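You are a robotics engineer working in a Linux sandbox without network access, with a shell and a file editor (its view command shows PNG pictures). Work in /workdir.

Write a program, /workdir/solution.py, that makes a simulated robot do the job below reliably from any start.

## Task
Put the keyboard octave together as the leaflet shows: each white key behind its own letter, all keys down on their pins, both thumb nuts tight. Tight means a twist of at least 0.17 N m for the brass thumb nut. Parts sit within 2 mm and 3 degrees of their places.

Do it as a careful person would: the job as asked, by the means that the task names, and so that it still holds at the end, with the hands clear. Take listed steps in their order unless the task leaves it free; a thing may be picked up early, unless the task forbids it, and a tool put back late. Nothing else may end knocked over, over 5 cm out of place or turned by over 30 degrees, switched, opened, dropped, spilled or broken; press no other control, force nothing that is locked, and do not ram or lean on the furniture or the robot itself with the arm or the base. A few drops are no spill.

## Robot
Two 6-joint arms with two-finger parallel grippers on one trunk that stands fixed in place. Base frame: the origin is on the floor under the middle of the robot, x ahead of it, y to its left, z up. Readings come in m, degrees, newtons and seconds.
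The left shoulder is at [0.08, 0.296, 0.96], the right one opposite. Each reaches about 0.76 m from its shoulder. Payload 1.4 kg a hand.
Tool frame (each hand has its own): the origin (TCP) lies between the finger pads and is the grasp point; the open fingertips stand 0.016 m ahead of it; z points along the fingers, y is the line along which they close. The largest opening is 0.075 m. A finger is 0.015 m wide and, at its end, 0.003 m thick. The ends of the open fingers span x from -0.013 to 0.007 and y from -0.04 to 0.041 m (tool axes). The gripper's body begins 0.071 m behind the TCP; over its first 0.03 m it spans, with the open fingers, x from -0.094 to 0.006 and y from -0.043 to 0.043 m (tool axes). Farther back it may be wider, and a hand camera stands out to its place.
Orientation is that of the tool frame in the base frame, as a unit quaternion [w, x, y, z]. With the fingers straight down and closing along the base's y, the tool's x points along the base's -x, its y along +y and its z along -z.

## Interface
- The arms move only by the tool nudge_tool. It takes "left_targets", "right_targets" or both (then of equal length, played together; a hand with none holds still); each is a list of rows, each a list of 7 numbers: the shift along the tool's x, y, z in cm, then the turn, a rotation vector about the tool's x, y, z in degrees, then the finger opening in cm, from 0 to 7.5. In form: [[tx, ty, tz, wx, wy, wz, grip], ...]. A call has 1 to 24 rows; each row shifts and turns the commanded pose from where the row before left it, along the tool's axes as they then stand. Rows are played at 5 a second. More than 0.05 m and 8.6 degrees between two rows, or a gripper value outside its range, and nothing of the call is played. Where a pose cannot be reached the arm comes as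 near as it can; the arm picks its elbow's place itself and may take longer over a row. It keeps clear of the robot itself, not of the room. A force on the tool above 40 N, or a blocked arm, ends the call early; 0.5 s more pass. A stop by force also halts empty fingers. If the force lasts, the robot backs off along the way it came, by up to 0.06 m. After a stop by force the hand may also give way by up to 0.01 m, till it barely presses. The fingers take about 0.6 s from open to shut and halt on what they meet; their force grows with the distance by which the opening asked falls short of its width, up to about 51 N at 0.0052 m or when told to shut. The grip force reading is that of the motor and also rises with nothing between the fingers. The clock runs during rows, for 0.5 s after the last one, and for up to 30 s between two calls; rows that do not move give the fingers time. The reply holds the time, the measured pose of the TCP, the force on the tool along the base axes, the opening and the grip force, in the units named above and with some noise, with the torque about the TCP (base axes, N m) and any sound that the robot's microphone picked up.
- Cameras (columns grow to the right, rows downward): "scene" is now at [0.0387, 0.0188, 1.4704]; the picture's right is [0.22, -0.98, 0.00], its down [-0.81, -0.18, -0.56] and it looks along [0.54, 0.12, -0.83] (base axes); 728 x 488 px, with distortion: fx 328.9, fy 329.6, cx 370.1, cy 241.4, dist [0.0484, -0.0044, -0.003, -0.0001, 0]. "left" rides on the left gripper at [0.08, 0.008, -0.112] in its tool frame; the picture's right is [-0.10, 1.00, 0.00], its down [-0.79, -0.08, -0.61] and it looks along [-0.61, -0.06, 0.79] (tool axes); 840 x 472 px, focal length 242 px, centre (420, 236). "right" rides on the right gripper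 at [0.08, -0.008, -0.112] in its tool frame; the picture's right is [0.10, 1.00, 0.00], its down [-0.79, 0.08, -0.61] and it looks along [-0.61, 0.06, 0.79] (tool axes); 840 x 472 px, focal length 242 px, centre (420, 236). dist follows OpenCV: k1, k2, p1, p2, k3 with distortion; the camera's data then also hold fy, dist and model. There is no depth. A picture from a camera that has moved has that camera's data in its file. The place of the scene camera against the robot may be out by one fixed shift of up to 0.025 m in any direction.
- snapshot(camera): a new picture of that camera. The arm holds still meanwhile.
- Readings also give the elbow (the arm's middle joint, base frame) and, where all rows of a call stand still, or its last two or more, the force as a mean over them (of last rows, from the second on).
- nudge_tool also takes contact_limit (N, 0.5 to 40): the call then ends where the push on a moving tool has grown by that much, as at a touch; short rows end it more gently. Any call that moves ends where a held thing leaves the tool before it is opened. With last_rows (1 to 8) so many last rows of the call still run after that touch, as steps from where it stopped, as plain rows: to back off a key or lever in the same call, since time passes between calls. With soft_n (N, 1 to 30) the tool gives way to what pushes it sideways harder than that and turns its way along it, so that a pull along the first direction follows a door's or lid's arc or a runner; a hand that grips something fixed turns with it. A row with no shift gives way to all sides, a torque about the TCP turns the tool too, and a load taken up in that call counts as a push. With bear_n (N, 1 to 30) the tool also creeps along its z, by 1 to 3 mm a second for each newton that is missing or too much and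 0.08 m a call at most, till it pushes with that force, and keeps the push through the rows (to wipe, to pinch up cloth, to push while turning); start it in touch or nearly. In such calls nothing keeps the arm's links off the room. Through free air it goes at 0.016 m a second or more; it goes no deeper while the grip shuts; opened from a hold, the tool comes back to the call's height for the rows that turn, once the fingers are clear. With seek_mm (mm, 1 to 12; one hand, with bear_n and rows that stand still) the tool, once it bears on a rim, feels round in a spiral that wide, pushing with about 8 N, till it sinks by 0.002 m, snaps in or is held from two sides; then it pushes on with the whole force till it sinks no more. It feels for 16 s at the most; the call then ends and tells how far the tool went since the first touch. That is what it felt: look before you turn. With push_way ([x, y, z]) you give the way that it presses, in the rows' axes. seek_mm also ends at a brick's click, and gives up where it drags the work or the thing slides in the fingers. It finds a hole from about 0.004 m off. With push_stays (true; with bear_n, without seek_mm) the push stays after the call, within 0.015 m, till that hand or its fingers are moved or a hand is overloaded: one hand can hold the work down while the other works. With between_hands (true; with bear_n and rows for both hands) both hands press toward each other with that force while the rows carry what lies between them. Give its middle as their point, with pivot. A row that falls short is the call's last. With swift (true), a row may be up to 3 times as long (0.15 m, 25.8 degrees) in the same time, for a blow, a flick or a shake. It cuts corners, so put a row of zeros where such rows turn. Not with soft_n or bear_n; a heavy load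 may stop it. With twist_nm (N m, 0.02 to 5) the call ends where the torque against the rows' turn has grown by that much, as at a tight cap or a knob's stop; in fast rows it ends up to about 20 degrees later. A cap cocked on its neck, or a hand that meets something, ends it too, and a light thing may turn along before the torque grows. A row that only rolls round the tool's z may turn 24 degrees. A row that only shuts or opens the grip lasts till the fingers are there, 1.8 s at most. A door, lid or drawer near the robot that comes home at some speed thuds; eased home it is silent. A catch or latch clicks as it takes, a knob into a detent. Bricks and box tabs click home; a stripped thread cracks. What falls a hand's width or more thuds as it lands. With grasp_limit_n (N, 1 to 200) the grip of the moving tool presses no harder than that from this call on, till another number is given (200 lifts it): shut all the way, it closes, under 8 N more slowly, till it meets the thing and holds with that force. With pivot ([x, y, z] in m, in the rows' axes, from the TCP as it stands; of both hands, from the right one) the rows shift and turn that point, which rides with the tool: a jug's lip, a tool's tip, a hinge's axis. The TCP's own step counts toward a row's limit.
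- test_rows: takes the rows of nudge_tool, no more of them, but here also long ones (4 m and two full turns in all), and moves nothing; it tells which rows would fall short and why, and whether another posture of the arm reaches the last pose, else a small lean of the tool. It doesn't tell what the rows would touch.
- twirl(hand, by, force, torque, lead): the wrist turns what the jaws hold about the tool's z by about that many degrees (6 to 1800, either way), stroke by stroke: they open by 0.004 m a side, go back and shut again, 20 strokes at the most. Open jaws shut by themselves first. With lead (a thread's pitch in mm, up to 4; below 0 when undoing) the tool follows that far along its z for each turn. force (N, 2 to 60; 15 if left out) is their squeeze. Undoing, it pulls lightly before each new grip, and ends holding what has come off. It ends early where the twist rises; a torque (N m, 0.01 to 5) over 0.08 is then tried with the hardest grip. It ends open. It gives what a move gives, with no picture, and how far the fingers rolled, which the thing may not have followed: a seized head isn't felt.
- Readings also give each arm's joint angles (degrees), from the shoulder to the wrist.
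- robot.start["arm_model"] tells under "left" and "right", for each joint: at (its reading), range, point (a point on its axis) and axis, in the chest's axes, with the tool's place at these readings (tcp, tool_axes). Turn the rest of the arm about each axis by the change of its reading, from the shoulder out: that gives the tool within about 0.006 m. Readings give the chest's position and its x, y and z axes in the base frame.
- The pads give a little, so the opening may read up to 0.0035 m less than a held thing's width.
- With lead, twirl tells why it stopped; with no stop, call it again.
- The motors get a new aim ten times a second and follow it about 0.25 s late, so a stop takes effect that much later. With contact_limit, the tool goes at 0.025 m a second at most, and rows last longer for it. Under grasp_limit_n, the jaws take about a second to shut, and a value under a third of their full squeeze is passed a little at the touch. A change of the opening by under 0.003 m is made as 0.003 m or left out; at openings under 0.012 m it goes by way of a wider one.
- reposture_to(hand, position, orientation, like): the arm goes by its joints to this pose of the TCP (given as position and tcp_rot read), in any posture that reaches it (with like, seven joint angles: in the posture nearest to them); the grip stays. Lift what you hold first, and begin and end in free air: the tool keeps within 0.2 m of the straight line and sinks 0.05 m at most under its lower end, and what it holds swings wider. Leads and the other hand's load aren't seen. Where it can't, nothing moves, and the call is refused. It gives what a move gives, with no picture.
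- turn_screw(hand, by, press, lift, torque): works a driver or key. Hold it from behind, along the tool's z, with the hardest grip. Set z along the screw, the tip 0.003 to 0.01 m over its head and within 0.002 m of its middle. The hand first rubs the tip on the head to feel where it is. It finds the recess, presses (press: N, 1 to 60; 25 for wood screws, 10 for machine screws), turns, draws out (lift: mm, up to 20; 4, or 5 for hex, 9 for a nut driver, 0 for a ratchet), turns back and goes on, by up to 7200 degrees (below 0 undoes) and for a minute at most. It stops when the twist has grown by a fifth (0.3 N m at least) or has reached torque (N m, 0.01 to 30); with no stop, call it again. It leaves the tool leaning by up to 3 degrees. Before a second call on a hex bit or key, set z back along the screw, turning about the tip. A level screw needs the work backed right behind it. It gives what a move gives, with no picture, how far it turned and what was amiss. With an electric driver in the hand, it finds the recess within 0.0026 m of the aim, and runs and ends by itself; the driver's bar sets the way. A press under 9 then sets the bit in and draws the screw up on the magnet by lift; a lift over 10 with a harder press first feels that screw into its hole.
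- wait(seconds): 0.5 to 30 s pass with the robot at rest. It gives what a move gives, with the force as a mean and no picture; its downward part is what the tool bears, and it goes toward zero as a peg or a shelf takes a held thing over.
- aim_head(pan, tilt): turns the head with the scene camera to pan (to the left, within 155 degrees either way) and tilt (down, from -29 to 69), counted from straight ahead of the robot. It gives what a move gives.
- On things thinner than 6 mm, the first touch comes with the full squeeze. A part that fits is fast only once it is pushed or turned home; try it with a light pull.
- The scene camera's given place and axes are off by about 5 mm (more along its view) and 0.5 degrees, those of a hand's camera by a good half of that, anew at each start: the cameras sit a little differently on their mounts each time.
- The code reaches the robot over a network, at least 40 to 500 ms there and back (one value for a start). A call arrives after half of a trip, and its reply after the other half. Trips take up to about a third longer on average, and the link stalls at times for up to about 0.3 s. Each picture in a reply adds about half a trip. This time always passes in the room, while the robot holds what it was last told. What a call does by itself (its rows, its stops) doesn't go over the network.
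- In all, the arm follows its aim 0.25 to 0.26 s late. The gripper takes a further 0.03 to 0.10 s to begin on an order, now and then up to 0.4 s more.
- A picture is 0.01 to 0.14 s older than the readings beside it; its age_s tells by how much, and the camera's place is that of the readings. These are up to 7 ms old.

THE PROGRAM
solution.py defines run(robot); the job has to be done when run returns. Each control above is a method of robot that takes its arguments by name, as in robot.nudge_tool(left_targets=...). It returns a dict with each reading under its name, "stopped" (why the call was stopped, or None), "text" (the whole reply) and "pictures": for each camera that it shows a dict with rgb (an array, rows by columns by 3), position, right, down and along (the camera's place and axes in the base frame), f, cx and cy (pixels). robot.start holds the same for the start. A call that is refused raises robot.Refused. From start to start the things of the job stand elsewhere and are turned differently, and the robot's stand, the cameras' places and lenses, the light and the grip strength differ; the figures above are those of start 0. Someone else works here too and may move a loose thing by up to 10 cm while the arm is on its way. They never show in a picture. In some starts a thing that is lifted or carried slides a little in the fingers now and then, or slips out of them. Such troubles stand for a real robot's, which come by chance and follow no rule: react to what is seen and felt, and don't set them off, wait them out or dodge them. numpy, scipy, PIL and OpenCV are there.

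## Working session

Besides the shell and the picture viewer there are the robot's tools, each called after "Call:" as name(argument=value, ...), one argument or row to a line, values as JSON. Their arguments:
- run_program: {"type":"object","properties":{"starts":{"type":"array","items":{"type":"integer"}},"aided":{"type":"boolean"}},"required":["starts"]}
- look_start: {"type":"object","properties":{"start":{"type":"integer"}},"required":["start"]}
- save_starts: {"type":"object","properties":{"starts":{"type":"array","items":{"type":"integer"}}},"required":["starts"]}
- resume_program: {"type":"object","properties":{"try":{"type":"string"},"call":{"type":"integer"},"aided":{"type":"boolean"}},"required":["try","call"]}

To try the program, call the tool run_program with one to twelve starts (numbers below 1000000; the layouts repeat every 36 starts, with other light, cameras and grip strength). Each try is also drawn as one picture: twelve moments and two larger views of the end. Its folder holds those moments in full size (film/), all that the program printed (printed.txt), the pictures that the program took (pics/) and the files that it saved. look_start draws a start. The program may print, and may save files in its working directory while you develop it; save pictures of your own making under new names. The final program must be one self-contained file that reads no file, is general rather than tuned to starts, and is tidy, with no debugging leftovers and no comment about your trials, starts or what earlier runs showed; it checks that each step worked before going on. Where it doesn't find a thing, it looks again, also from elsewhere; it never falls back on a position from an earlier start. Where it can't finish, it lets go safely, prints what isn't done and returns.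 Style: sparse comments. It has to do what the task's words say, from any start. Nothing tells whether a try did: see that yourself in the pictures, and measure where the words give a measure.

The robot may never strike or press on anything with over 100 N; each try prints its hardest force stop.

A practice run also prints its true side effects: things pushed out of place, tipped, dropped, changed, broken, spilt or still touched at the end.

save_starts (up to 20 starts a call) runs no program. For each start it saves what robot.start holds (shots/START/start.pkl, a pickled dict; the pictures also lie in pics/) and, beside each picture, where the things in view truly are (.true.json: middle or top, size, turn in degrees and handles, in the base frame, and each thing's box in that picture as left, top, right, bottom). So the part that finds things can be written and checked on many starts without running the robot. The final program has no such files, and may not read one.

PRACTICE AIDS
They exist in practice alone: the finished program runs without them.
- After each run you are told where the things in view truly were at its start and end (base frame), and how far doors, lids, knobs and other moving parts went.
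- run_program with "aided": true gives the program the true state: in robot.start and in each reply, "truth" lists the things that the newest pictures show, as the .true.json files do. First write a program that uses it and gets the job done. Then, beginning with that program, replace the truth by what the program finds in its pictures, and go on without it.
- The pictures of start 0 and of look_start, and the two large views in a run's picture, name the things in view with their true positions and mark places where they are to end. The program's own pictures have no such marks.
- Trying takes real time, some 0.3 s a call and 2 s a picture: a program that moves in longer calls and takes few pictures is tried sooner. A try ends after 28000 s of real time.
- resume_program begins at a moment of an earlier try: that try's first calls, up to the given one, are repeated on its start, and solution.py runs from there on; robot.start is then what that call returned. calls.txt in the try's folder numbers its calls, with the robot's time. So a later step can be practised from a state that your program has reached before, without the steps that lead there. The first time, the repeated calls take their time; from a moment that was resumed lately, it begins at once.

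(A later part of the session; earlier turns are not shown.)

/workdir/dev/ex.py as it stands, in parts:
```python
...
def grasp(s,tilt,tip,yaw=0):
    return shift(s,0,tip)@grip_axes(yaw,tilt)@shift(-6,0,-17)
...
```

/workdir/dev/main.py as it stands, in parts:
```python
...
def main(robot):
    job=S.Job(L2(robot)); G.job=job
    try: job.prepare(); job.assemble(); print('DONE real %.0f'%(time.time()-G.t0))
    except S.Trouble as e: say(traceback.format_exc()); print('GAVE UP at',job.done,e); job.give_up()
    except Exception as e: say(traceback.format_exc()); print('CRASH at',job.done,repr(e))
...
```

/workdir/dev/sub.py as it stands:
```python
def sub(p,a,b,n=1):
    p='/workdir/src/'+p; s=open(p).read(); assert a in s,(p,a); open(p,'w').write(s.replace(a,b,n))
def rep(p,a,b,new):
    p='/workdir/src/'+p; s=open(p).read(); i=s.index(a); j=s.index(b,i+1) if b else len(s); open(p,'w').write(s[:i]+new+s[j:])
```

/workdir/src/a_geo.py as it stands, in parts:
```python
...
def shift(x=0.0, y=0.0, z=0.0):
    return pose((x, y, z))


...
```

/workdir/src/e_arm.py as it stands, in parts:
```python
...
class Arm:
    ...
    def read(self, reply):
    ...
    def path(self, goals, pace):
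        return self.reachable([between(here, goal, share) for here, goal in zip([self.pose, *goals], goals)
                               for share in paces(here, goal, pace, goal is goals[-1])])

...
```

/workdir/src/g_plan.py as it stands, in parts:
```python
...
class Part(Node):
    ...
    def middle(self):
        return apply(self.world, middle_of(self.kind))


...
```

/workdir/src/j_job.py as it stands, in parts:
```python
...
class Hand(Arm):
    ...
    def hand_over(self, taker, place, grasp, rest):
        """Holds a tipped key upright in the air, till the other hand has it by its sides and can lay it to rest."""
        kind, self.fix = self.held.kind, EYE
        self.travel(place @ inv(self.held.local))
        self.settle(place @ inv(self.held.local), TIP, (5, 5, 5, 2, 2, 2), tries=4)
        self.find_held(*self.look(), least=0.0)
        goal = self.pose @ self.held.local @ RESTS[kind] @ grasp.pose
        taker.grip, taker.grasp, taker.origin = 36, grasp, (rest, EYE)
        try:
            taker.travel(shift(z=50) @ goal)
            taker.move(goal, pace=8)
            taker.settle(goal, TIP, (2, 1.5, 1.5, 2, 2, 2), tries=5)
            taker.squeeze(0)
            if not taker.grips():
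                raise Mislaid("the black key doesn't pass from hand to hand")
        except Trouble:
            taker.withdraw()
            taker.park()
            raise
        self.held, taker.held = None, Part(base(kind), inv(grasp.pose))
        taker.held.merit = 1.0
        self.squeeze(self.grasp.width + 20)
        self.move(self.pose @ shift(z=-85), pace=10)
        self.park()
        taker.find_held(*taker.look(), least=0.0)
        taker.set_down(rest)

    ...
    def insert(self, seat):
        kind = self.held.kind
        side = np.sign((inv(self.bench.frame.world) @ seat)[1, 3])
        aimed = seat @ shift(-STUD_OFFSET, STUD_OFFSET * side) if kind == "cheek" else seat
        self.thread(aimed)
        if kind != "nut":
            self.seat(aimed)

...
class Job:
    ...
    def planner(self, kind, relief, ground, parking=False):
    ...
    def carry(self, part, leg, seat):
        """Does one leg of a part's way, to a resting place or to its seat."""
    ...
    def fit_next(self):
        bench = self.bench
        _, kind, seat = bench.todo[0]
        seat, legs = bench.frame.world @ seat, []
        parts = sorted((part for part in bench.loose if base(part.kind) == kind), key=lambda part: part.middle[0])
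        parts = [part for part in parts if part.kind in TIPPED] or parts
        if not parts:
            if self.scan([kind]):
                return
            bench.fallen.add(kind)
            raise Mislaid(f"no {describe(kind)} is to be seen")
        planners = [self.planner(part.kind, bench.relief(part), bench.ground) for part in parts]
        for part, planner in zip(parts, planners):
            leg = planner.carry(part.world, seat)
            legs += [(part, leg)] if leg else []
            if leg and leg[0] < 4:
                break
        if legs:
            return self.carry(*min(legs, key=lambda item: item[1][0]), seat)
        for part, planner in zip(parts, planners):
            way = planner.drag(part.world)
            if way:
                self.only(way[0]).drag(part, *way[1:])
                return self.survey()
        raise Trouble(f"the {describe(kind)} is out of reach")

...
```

```bash
cd /workdir && cat src/g_plan.py; cat dev/main.py
```

```text
# ---------------------------------------------------------------- planning

LEAN = 30
FLANKS = [(x, side * y, z) for x in range(-94, 7, 20) for side in (1, -1)
          for y, z in ((33, -58), (43, -71), (43, -101), (36, -130), (36, -160), (36, -190))]


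class Part(Node):
    def __init__(self, kind, local, parent=None):
        super().__init__(local, SHAPES[kind], parent)
        self.kind, self.merit = kind, 0.0

    @property
    def middle(self):
        return apply(self.world, middle_of(self.kind))


def alike(kind):
    """The turns that leave a part of this kind as it was."""
    return np.array(LIKENESS.get(kind, [EYE]))


def body_points(kind):
    """Points on the underside of a part."""
    low, high = (np.array([f(c, axis=0) for c in SHAPES[kind].corners]) for f in (np.min, np.max))
    return np.array([(x, y, 0.0) for a, b in zip(low, high) if a[2] < 5
                     for x in np.linspace(a[0], b[0], int((b[0] - a[0]) / 11) + 2)
                     for y in np.linspace(a[1], b[1], int((b[1] - a[1]) / 15) + 2)])


def hull_points(kind):
    """Points on all sides of a part."""
    return np.vstack([body_points(kind), np.vstack(SHAPES[kind].corners)])


def hand_points(arm, opening, rolled=False):
    """Points on the fingers, and a little outside the gripper's body and the camera. A rolled hand shows its flanks."""
    finger = [(6, 17), (6, 9), (6, 0), (6, -12), (6, -27), (7, -45), (-7.7, 13), (-15, 5), (-23, -4), (-34, -16), (-48, -32)]
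    points = [(x, side * (opening / 2 + y), z) for x, z in finger for side in (1, -1)
              for y in (0, np.interp(z, [-42, -11.5, 17], [20, 7.7, 3]))]
    wide = 47 + opening / 4
    points += FLANKS if rolled else [(x, y, -54 + min(x + 50, 0) / 4) for x in np.linspace(-98, 15, 7) for y in np.linspace(-wide, wide, 7)]
    housing = [(x + 9 * (1 if arm.name == "right" else -1), y, z) for x in (-23, -8, 8, 23) for y in (-23, 0, 23) for z in (-26, 3)]
    return np.vstack([points, apply(arm.mount, housing)])


def finger_pose(x, y, z, yaw, tilt):
    """The tool's pose that has the lowest corner of the fingers at this place."""
    return shift(x, y, z) @ grip_axes(yaw, tilt) @ shift(-6, 0, -17)


class Grasp:
    """A hold of a part: along is where the finger ends lie on it, and tip how high."""

    def __init__(self, along, tip, tilt, width, yaw=0, aside=0.0, final=False, cost=0.0):
        self.pose = finger_pose(along, aside, tip, yaw, tilt)
        self.tip, self.tilt, self.width, self.final = tip, tilt, width, final
        self.cost, self.seating = cost + ((tilt - 20) / 30) ** 2, 0.0


def tipped_grasps(kind):
    """Shallow holds across a tipped part. A nut is turned over about the line along which the fingers close."""
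    name, out = base(kind), []
    half = TAILS[LETTERS.index(name)] / 2 if name in LETTERS else np.vstack(SHAPES[name].corners)[:, 1].max()
    low, high = {"black": (0, 27.8), "cheek": (0, 21.4), "rail": (0, 12), "nut": (4, 14)}.get(name, (0, 16))
    places = {"black": (-60, -30), "cheek": (-60, -35, -85), "rail": (0, -35, 35), "nut": (0,)}.get(name, (-55, -30, 0))
    for cost, x in enumerate(places):
        waist = apply(RESTS[kind], [(x, y, z) for y in (-half, half) for z in (low, high)])
        (_, aside, middle), width, top = waist.mean(0), np.ptp(waist[:, 1]), waist[:, 2].max()
        for yaw, way in ((0, 1), (180, -1)):
            depth, final = (7.5, not cost) if name == "black" else (5, name != "nut")
            out += [Grasp(x - 4 * way, top - depth, tilt, width, yaw, aside, final, 0.5 * cost) for tilt in (5, 12, 20, 28)]
            out += [Grasp(x - 4 * way, top - 8, tilt, width, yaw, aside, cost=0.5 * cost) for tilt in (36, 42, 47, 51)]
    for yaw, tilt in [(yaw, tilt) for yaw in (90, -90) for tilt in (-35, 47) if name == "nut"]:
        corner = apply(shift(0, aside, max(middle, 8.5)) @ grip_axes(yaw, tilt), (5, 0, 5))
        out.append(Grasp(corner[0], corner[2], tilt, 23.5, yaw, corner[1], True, -((tilt - 20) / 30) ** 2))
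    return out


def leaning(kind):
    """How a tipped part touches down against its next resting pose. It falls the rest of the way."""
    landed = RESTS.get(righted(kind), EYE) @ inv(RESTS[kind])
    lean = (8 if base(kind) == "nut" else LEAN) * np.sign(landed[1, 2])
    return grounded(SHAPES[kind], turn(x=lean) @ landed, 7.0 * (base(kind) in LETTERS))


def grasps_of(kind):
    if kind in TIPPED:
        return tipped_grasps(kind)
    out = []
    for tilt in (5, 12, 20, 28, 36, 42, 47, 51):
        if kind in LETTERS:
            i = LETTERS.index(kind)
            tip = 10.0 if kind == "F" else 4.0
            out += [Grasp(x + tilt / 4, tip, tilt, TAILS[i], final=tilt < 45, cost=cost) for x, cost in ((-30, 0), (-46, 0.5))]
            out += [Grasp(x, 4, tilt, TAILS[i], yaw, cost=0.3) for x, yaw in ((-62, 0), (-45, 180), (-10, 180), (16, 180))]
            out += [Grasp(-113, 4, tilt, 22.5, 0, head_y(i), cost=0.3), Grasp(-95, 4, tilt, 22.5, 180, head_y(i), cost=0.3)]
        elif kind == "black":
            out += [Grasp(x, 17.5, tilt, 10.2, final=tilt < 45, cost=cost) for x, cost in ((-22, 0), (-38, 0.5))]
            out += [Grasp(x, 17.5, tilt, 10.2, yaw, cost=0.3) for x, yaw in ((-64, 0), (-18, 180), (-45, 180))]
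            out += [Grasp(x, 22.5, tilt, 10.2, yaw, cost=1.5) for x, yaw in ((-40, 0), (-62, 0), (-30, 180))]
        elif kind == "cheek":
            out += [Grasp(x + 0.45 * tilt, 14, tilt, 26.8, final=tilt < 45, cost=cost) for x, cost in ((-46, 0), (-62, 0.6))]
            out += [Grasp(x, 9, tilt, 26.8, cost=cost) for x, cost in ((-75, 0.2), (-100, 0.5), (-122, 1.0))]
        elif kind == "rail":
            out += [Grasp(x, 4, tilt, 17.8, final=tilt < 40, cost=cost) for x, cost in ((-55, 0), (-30, 0.3), (-78, 0.4), (0, 0.8))]
        else:
            out.append(Grasp(tilt / 8 - 6, 3.5, tilt, 23.5, final=tilt < 50))
    return out


def taking_grasps():
    """Holds of a black key by its tail, clear of the other hand at its front."""
    return [Grasp(x, 5, tilt, 12.5, yaw) for x, yaw in ((-3, 0), (9, 180)) for tilt in (5, 12, 20, 28)]


class Relief:
    """How high things stand on the table, on a grid."""
    CORNER, CELL, SIZE = np.array([100.0, -760.0]), 2.0, (450, 720)

    def __init__(self, things, clutter):
        self.heights = clutter.astype(np.float32)
        for thing in things:
            self.add(thing)
        self.grow()

    @classmethod
    def cells(cls, points):
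        return (points[..., :2] - cls.CORNER) / cls.CELL

    @classmethod
    def patch(cls, points):
        mask = np.zeros(cls.SIZE, np.uint8)
        return cv2.fillConvexPoly(mask, cv2.convexHull(np.round(cls.cells(points)[:, ::-1]).astype(np.int32)), 1) > 0

    def add(self, thing):
        solids = list(thing.shape.corners)
        if thing.kind == "leaflet":
            solids = [np.array([(x, y, (a + 12) * 1.73) for x in (a - 6, 240) for y in (-218, 218)]) for a in range(0, 150, 12)]
        if thing.kind == "frame":
            solids += [np.array([(x + dx, y, z) for dx in (-3, 3) for y in (-80, 80)])
                       for x, z in ((PIN_X, PIN_TOP), (1.7, GUIDE_TOP), (-46.4, GUIDE_TOP))]
            solids += [np.array([(STUD_X + dx, y + dy, STUD_TOP) for dx in (-6, 6) for dy in (-6, 6)]) for y in (STUD_Y, -STUD_Y)]
        for corners in solids:
            corners = apply(thing.world, corners)
            self.heights = np.maximum(self.heights, self.patch(corners) * np.float32(corners[:, 2].max() - TABLE))

    def grow(self):
        self.grown = [cv2.dilate(self.heights, cv2.getStructuringElement(cv2.MORPH_ELLIPSE, (n, n))) for n in (3, 9, 17)]

    @classmethod
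    def sample(cls, layer, poses, points):
        """The layer's values under these points at each pose, and the points' heights."""
        world = points.astype(np.float32) @ poses[:, :3, :3].transpose(0, 2, 1).astype(np.float32) + poses[:, None, :3, 3]
        cells = np.clip(np.round(cls.cells(world)).astype(int), 0, np.array(cls.SIZE) - 1)
        return layer[cells[..., 0], cells[..., 1]], world[..., 2] - TABLE

    def room(self, poses, points, margin=0):
        """The least height of the points above what stands under them, at each pose."""
        under, height = self.sample(self.grown[margin], poses, points)
        return (height - under).min(1)


def widen(mask, mm):
    size = 2 * int(mm / Relief.CELL) + 1
    return cv2.dilate(mask.astype(np.uint8), cv2.getStructuringElement(cv2.MORPH_ELLIPSE, (size, size))) > 0


def strain(arm, tools, opening, relief=None):
    """What it costs to bring the tool to each pose from above. It is infinite where that can't be done."""
    slack = np.minimum(arm.slack(tools), arm.slack(shift(z=40) @ tools))
    cost = np.where(slack > 7, 10 / np.maximum(slack, 1), np.inf)
    able = np.nonzero(slack > 7)[0]
    if relief is not None and len(able):
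        points = hand_points(arm, opening)
        cost[able] += np.where(relief.room(tools[able], points) > 0, relief.room(tools[able], points, 1) <= 0, np.inf)
    return cost


class Planner:
    """Finds holds and resting places that lead a part of one kind to its seat."""

    def __init__(self, holds, kind, relief, ground, parking):
        self.holds, self.kind, self.relief, self.ground, self.parking = holds, kind, relief, ground, parking

    def table(self, poses, relief):
        """Costs of each hold at each pose, and the likeness of the pose that it suits best. The seat has no relief."""
        options = poses[:, None] @ alike(self.kind)
        costs = np.full((len(self.holds),) + options.shape[:2], np.inf)
        for cost, (arm, grasp) in zip(costs, self.holds):
            if grasp.final or relief:
                tools = options.reshape(-1, 4, 4) @ grasp.pose
                seating = 0.0 if relief else grasp.seating + arm.stretch(tools)
                cost[:] = (grasp.cost + seating + strain(arm, tools, grasp.width + 10, relief)).reshape(cost.shape)
        return costs.min(2), options[np.arange(len(poses)), costs.argmin(2)]

    def spots(self):
        """Free resting places and their costs."""
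        yaws = range(0, 360 // len(alike(self.kind)) - 14, 15)
        cells = np.argwhere(self.ground[::8, ::8] & (self.relief.grown[1][::8, ::8] == 0)) * 8 * Relief.CELL + Relief.CORNER
        poses = np.concatenate([np.tile(shift(z=TABLE) @ turn(z=yaw) @ shift(*-middle_of(self.kind)), (len(cells), 1, 1))
                                for yaw in yaws])
        poses[:, :2, 3] += np.tile(cells, (len(yaws), 1))
        points = body_points(self.kind)
        poses = poses[Relief.sample(self.ground, poses, points)[0].all(1) & (self.relief.room(poses, points, 1) > -1)]
        costs = 0.7 * (self.relief.room(poses, points, 2) < -1)
        keep = np.random.default_rng(0).permutation(len(poses))[:2500 // len(alike(self.kind))]
        return poses[keep], costs[keep]

    def landings(self):
        """For each hold of a tipped part, what it costs to lay it on its next face, and the pose in which it does."""
        kind, arms = righted(self.kind), {arm for arm, _ in self.holds}
        onward = Planner([(arm, g) for arm in arms for g in grasps_of(kind) if g.final], kind, self.relief, self.ground, False)
        poses, extra = onward.spots()
        if not len(poses):
            raise Trouble("there is no room to turn a part over")
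        extra = np.repeat(extra + np.minimum(onward.table(poses, self.relief)[0].min(0), 6), len(alike(kind)))
        poses = (poses[:, None] @ alike(kind)).reshape(-1, 4, 4) @ leaning(self.kind)
        costs = np.full((len(self.holds), len(poses)), np.inf)
        for cost, (arm, grasp) in zip(costs, self.holds):
            if grasp.final:
                tools = poses @ grasp.pose
                under, height = Relief.sample(self.relief.grown[1], tools, hand_points(arm, grasp.width, True))
                free = (height > np.where(under > 0, under + 2, -5)).all(1)
                cost[free] = grasp.cost + extra[free] + strain(arm, tools[free], 0) + arm.stretch(tools[free])
        return costs.min(1), list(poses[costs.argmin(1)])

    def meetings(self):
        """The same for a black key, which is too narrow to be leant upright and goes from hand to hand in the air."""
        arms = {arm for arm, _ in self.holds}
        upright = np.array([shift(x, y, TABLE + 125) @ turn(z=yaw) @ turn(x=lean) @ shift(*-middle_of("black"))
                            for x in range(380, 561, 45) for y in range(-200, 201, 50) for yaw in range(0, 360, 15) for lean in (-15, 0, 15)])
        taking = {arm: np.min([strain(arm, upright @ g.pose, 0) + g.cost for g in taking_grasps()], 0) for arm in arms}
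        poses, extra = upright @ inv(RESTS[self.kind]), self.relief.room(upright, body_points("black"), 2) < 120
        costs = np.full((len(self.holds), len(poses)), np.inf)
        for cost, (arm, grasp) in zip(costs, self.holds):
            if grasp.final:
                tools, (taker,) = poses @ grasp.pose, arms - {arm}
                facing = tools[:, 1, 2] * np.sign(taker.chain.points[0, 1]) > 0.6
                giving = strain(arm, tools[facing], grasp.width, self.relief) + strain(arm, tools[facing] @ shift(z=-90), 0)
                cost[facing] = grasp.cost + giving + (taking[taker] + extra)[facing]
        return costs.min(1), list(poses[costs.argmin(1)])

    def routes(self, seat, stops):
        """For each hold the cost of the rest of the way, and where it sets the part down (None is the seat)."""
        if self.kind in TIPPED:
            cost, ends = self.meetings() if base(self.kind) == "black" else self.landings()
        else:
            cost, ends = self.table(seat[None], None)[0][:, 0], [None] * len(self.holds)
        if stops:
            poses, extra = self.spots()
            table, turned = self.table(poses, self.relief)
            for _ in range(stops if len(poses) else 0):
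                onward = table + (table + cost[:, None]).min(0) + extra + 4
                for i, spot in enumerate(onward.argmin(1)):
                    if onward[i, spot] < cost[i] or self.parking:
                        cost[i], ends[i] = onward[i, spot], turned[i, spot]
        return cost, ends

    def carry(self, start, seat, relief=None):
        """The first leg from start: cost, arm, grasp, the pose to take the part for and where to set it down."""
        first, turned = (t[:, 0] for t in self.table(start[None], relief or self.relief))
        best = (np.inf,)
        for stops in ((2,) if self.parking or self.kind in TIPPED else (0, 2)) if np.isfinite(first).any() else ():
            if best[0] > 7:
                cost, ends = self.routes(seat, stops)
                cost = cost + first + np.array([np.inf if self.parking and end is None else 0 for end in ends])
                i = cost.argmin()
                best = (cost[i], *self.holds[i], turned[i], ends[i])
        return best if np.isfinite(best[0]) else None

    def drag(self, start):
        """A way to draw a part nearer with a fingertip on its top: the arm and the tool's first and last pose."""
        solids, middle = SHAPES[self.kind].corners, middle_of(self.kind)
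        half = 0 if base(self.kind) == "nut" else np.ptp(np.vstack(solids)[:, 0]) / 2 - 15
        points, options = body_points(self.kind), []
        for arm in {arm for arm, _ in self.holds}:
            for x in (-68, -12) if self.kind == "black" else {middle[0] - half, middle[0] + half}:
                top = max((c for c in solids if c[:, 0].min() <= x <= c[:, 0].max()), key=lambda c: c[:, 2].max())
                spot = np.array([x, top[:, 1].mean(), top[:, 2].max()])
                first = apply(start, spot)
                radial = np.degrees(np.arctan2(*(first - arm.chain.points[0])[1::-1]))
                for way in radial + np.arange(-60, 61, 15):
                    poses = trail(start, spot, middle, -turn(z=way)[:3, 0] * 10, 15)
                    hits = np.cumsum(self.relief.room(poses, points) < -1)
                    for n in (5, 9, 14):
                        for tilt in (30, 40, 48, 54):
                            tools = np.array([finger_pose(*apply(p, spot), radial, tilt) for p in poses[:n + 1:n // 4]]
                                             + [finger_pose(*apply(poses[n], spot), radial, tilt)])
                            cost = strain(arm, tools, 0, self.relief).max() + tilt / 30 + n / 15 + hits[n] / 2
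                            if np.isfinite(cost) and Relief.sample(self.ground, poses[n:n + 1], points)[0].mean() > 0.7:
                                options.append((cost, poses[n], arm, tools[0], tools[-1]))
        if not options:
            return None
        after = self.table(np.array([option[1] for option in options]), self.relief)[0].min(0)
        return options[np.argmin(np.minimum(after, 9) + [option[0] for option in options])][2:]


def trail(start, spot, middle, step, count):
    """The poses of a part that is drawn along by one spot, and swings in behind it."""
    poses = [start]
    for _ in range(count):
        point = apply(poses[-1], spot)
        lever = (point - apply(poses[-1], middle)) * [1.6, 1.6, 0]
        swing = np.degrees(np.cross(lever, step)[2] / (lever @ lever + 400))
        poses.append(shift(*point + step) @ turn(z=swing) @ shift(*-point) @ poses[-1])
    return np.array(poses)


def seats():
    """Name, kind and pose on the frame of each part, in the leaflet's order."""
    out = [(f"key {k}", k, shift(PIN_X, y, FELT)) for k, y in zip(LETTERS, WHITE_Y)]
    out += [(f"black key {k} sharp", "black", shift(PIN_X, y, FELT)) for k, y in zip("CDFGA", BLACK_Y)]
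    sides = (("left", STUD_Y), ("right", -STUD_Y))
    out += [(f"{side} cheek block", "cheek", shift(STUD_X, y, BOARD)) for side, y in sides]
    out += [("stop rail", "rail", shift(STUD_X, 0, CHEEK_TOP) @ turn(z=90))]
    return out + [(f"{side} thumb nut", "nut", shift(STUD_X, y, RAIL_TOP)) for side, y in sides]
import sys,glob,types,pickle,time,os,traceback
os.environ['OMP_NUM_THREADS']='1'
sys.path.insert(0,'/workdir/dev')
S=types.ModuleType('sol'); sys.modules['sol']=S
for _f in sorted(glob.glob('/workdir/src/*.py')): exec(compile(open(_f).read(),_f,'exec'),S.__dict__)
import numpy as np, cv2
from lib0 import Log
np.set_printoptions(suppress=True,linewidth=220,precision=2)
_src=open('/workdir/dev/dv.py').read(); exec(_src[_src.index('def tw('):_src.index('def sheet(')],S.__dict__); tw=S.tw
class G: n=0; t=0; depth=0; out=None; last=None; seat=None; t0=time.time(); pics=True; job=None; fr=None
def say(*a):
    if G.out is None: G.out=open('trace.txt','a')
    print('%4d %4.0f'%(G.n,G.t),' '*G.depth,*a,file=G.out,flush=True)
class L2(Log):
    def put(s,name,kw,r):
        Log.put(s,name,kw,r); G.n+=name!='start'; G.t=r.get('t',G.t)
        if r.get('stopped'): say('STOPPED',r['stopped'])
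        for line in r.get('text','').splitlines():
            if any(w in line.lower() for w in ('sound','heard','out of reach')): say('TEXT',line[:200])
_fit=S.fit
def fit(scenes,*a):
    G.last=scenes[0]
    if len(scenes[0][1])>1 or getattr(scenes[0][1][0],'shape',None) is S.SHAPES['frame']: G.fr=scenes[0]
    return _fit(scenes,*a)
S.fit=fit
def overlay(tag):
    if G.pics and G.last:
        sc=G.last
        if tag.startswith('sight') and G.fr is not sc and G.fr[0] is sc[0]: sc=(sc[0],list(G.fr[1])+list(sc[1])[:len(sc[1])==1 and hasattr(sc[1][0],'kind')],sc[2][:1])
        e=S.Edges(*sc); e.search(1.5)
        if len(e.uv)>3: cv2.imwrite('d%04d_%s.jpg'%(G.n,tag),S.draw(e,2,flip=G.last[0].size[0]>800),[1,88])
def wrapm(cls,name,before=None,after=None,pic=False):
    f=getattr(cls,name)
    def g(self,*a,**k):
        if before: say(name,before(self,*a,**k))
        G.depth+=1; n=G.n
        try: r=f(self,*a,**k)
        except Exception as e:
            G.depth-=1; say(name,'RAISED',repr(e))
            if pic: overlay(name+'X')
            raise
        G.depth-=1
        if after:
            x=after(self,r,*a,**k)
            if x is not None: say(name+'=',x)
        if pic: overlay(name)
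        return r
    setattr(cls,name,g)
def rel(h): return '' if h.held is None or G.seat is None else '%s'%tw(S.inv(G.seat)@h.pose@h.held.local)
def P(p): return '%s(%d,%d,%d)%.2f'%(p.kind,*p.middle[:2],S.heading(p.world),p.merit)
def setseat(h,seat): G.seat=seat; return h.held.kind
def setfix(h,*a): G.fix=h.fix; return ''
H,J=S.Hand,S.Job
wrapm(J,'survey',None,lambda j,r:'frame %s %.2f '%(tw(j.bench.frame.world)[[0,1,5]],j.bench.frame.score)+' '.join(map(P,j.bench.loose))+' missing %s'%j.bench.missing())
wrapm(J,'carry',lambda j,part,leg,seat:'%s %s cost %.1f tilt %d at %s -> %s'%(P(part),leg[1].name,leg[0],leg[2].tilt,S.apply(leg[2].pose,S.TIP).round(),None if leg[4] is None else tw(leg[4])[[0,1,5]].round()),lambda j,r,*a:'%s real %.0f'%(r,time.time()-G.t0))
wrapm(H,'calibrate',None,lambda h,r:'%s off %s base %s'%(h.name,h.offsets,tw(h.base)))
wrapm(H,'locate',None,lambda h,r,part,reach:'%.2f/%d fix %s yaw %.1f'%(G.last[1][0].score,G.last[1][0].seen,h.fix[:3,3],S.heading(part.world)),True)
wrapm(H,'pick',None,lambda h,r,*a:r and 'open %.1f score %.2f in hand %s'%(h.opening,h.held.score,tw(h.grasp.pose@h.held.local)),True)
wrapm(H,'thread',setseat)
wrapm(H,'seat',lambda h,*s:'')
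wrapm(H,'sight',None,lambda h,r,*a,**k:'%s fr %.2f'%(rel(h),h.bench.frame.score)+('' if h.held is None else ' held %.2f %s'%(h.held.score,tw(h.grasp.pose@h.held.local)[[0,2,4]])),True)
for m in("dip","lower"): wrapm(S.Arm,m,None,lambda h,r,*a,**k:'%s %s'%(r,rel(h)) if h.held is not None else None)
wrapm(H,'inspect',None,lambda h,r,*a:'%s %.2f'%(tw(r),G.last[1][0].score),True)
for m in('press','drag','pull_frame','set_down'): wrapm(H,m,lambda h,*a:h.name)
wrapm(S.Arm,'haul',lambda h,g:'open %.1f'%h.opening,lambda h,r,g:tw(S.inv(g)@h.pose))
def save(job):
    r=job.robot
    for o in [job]+job.hands: o.robot=None
    keep=[h.reply for h in job.hands]
    for h in job.hands: h.reply={k:v for k,v in h.reply.items() if k!='pictures'}
    pickle.dump((job,G.n),open('ck%04d.pkl'%G.n,'wb'))
    for o in [job]+job.hands: o.robot=r
    say('checkpoint',G.n,len(job.bench.todo))
def restore(robot,path):
    job,G.n=pickle.load(open(path,'rb')); r=L2(robot)
    for o in [job]+job.hands: o.robot=r
    return job
_p=J.persist
def persist(self,*a): _p(self,*a); save(self)
J.persist=persist
def guarded(f):
    try: f()
    except Exception as e: say(traceback.format_exc()); print('ENDED',repr(e))
def reshape(job):
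    b=job.bench; b.frame.shape=S.frame_shape()
    for k,s in b.fitted: b.frame.shape.join(S.SHAPES[k],s)
    for p in b.loose: p.shape=S.SHAPES[p.kind]
    return job
_c=S.Arm.call
def call(self,*a,**k):
    if G.n>G.limit: raise SystemError('call limit')
    return _c(self,*a,**k)
S.Arm.call=call; G.limit=1e9
def record(name):
    f=getattr(H,name)
    def g(self,*a,**k):
        try: return f(self,*a,**k)
        finally:
            b=self.bench
            pickle.dump(dict(n=G.n,what=name,tool=self.pose,mount=self.mount,open=self.opening,frame=b.frame.world,fitted=list(b.fitted),loose=[(q.kind,q.world) for q in b.loose],
                held=None if self.held is None else (self.held.kind,self.held.local),grasp=self.grasp and self.grasp.pose,width=self.grasp and self.grasp.width,hand=self.name,seat=G.seat,score=(b.frame.score,self.held and self.held.score)),open('views.pkl','ab'))
    setattr(H,name,g)
for _n in('sight','locate','pick'): record(_n)
def views(run,base=0):
    from lib0 import load
    d=rundir(run); L=load(d); f=open(d+'/views.pkl','rb'); out=[]
    while 1:
        try: o=pickle.load(f)
        except EOFError: return out
        ps=list(L[o['n']-base][2]['pictures'].values()) if o['n']-base<len(L) else []
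        if ps and ps[0]['file']: o['p']=ps[0]; out.append(o)
def scene_of(o):
    tool=S.Node(o['tool']); v=S.View(dict(o['p'],rgb=cv2.imread(o['p']['file'])[:,:,::-1].copy()),S.Node(o['mount'],parent=tool))
    fr=S.Part('frame',o['frame']); fr.shape=S.frame_shape()
    for k,s in o['fitted']: fr.shape.join(S.SHAPES[k],s)
    return v,tool,S.Node(S.EYE,S.hand_shape(o['open']),tool,margin=1.5),fr
wrapm(H,'work_down',lambda h,p,*a:'%.1f'%(S.inv(G.seat)@p)[2,3],lambda h,r,*a:r)
wrapm(H,'tighten',lambda h,seat,g,a,b:'%s tilt %d %d..%d'%(h.name,g.tilt,a,b),lambda h,r,*a:'real %.0f'%(time.time()-G.t0))
wrapm(H,'wrench',None,lambda h,r,place,last,idle:'%.2f idle %.2f at %.0f'%(r,idle,S.heading(S.inv(place)@h.pose@S.inv(h.grasp.pose))))
wrapm(H,'stroke',None,lambda h,r,place,a,b,*x,**k:'%s tq %.2f open %.1f'%(tw(S.inv(place@S.turn(z=b))@h.pose@S.inv(h.grasp.pose)),h.twist_at(place),h.opening))
wrapm(J,'scan',lambda j,k:j.bench.missing(),lambda j,r,k:' '.join(map(P,j.bench.loose)))
wrapm(H,'withdraw',None,None)
def main(robot):
    job=S.Job(L2(robot)); G.job=job
    try: job.prepare(); job.assemble(); print('DONE real %.0f'%(time.time()-G.t0))
    except S.Trouble as e: say(traceback.format_exc()); print('GAVE UP at',job.done,e); job.give_up()
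    except Exception as e: say(traceback.format_exc()); print('CRASH at',job.done,repr(e))
def rundir(run):
    a=str(run).split('.'); return glob.glob('/workdir/runs/%03d_start%s'%(int(a[0]),a[1] if a[1:] else '*'))[0]
wrapm(H,'hand_over',lambda h,t,place,g,rest:'%s %s tilt %d %s'%(h.name,tw(place@S.RESTS[h.held.kind]),g.tilt,S.apply(g.pose,S.TIP)),lambda h,r,*a:'ok')
wrapm(H,'touch_down',lambda h,p,push:'%s %s'%(h.held.kind,tw(p)),lambda h,r,p,push:'%s in hand %s %.2f'%(tw(S.inv(p)@r),tw(h.grasp.pose@h.held.local),h.held.score))
```

```bash
cd /workdir && cat > /tmp/p.py <<'EOF'
import sys; sys.path.insert(0,'/workdir/dev')
from sub import sub
sub('j_job.py','''key=lambda part: part.middle[0])
        parts = [part for part in parts if part.kind in TIPPED] or parts
''','''key=lambda part: (part.kind in TIPPED, part.middle[0]))
''')
sub('j_job.py','''            leg = planner.carry(part.world, seat)
            legs += [(part, leg)] if leg else []
            if leg and leg[0] < 4:
                break
''','''            if legs and (legs[-1][1][0] < 4 or part.kind in TIPPED):
                break
            leg = planner.carry(part.world, seat)
            legs += [(part, leg)] if leg else []
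''')
sub('j_job.py','''goal = self.pose @ self.held.local @ RESTS[kind] @ grasp.pose''','''goal = shift(z=-2) @ self.pose @ self.held.local @ RESTS[kind] @ grasp.pose''')
EOF
python /tmp/p.py && diff -r bak/c035 src; cat > solution.py <<'EOF'
exec(open('/workdir/dev/main.py').read())
def run(robot): main(robot)
EOF
python -c "
exec(open('/workdir/dev/main.py').read()); print('ok')"
```

```text
diff -r bak/c035/j_job.py src/j_job.py
230c230
<         goal = self.pose @ self.held.local @ RESTS[kind] @ grasp.pose
---
>         goal = shift(z=-2) @ self.pose @ self.held.local @ RESTS[kind] @ grasp.pose
664,665c664
<         parts = sorted((part for part in bench.loose if base(part.kind) == kind), key=lambda part: part.middle[0])
<         parts = [part for part in parts if part.kind in TIPPED] or parts
---
>         parts = sorted((part for part in bench.loose if base(part.kind) == kind), key=lambda part: (part.kind in TIPPED, part.middle[0]))
672a672,673
>             if legs and (legs[-1][1][0] < 4 or part.kind in TIPPED):
>                 break
675,676d675
<             if leg and leg[0] < 4:
<                 break
ok
```

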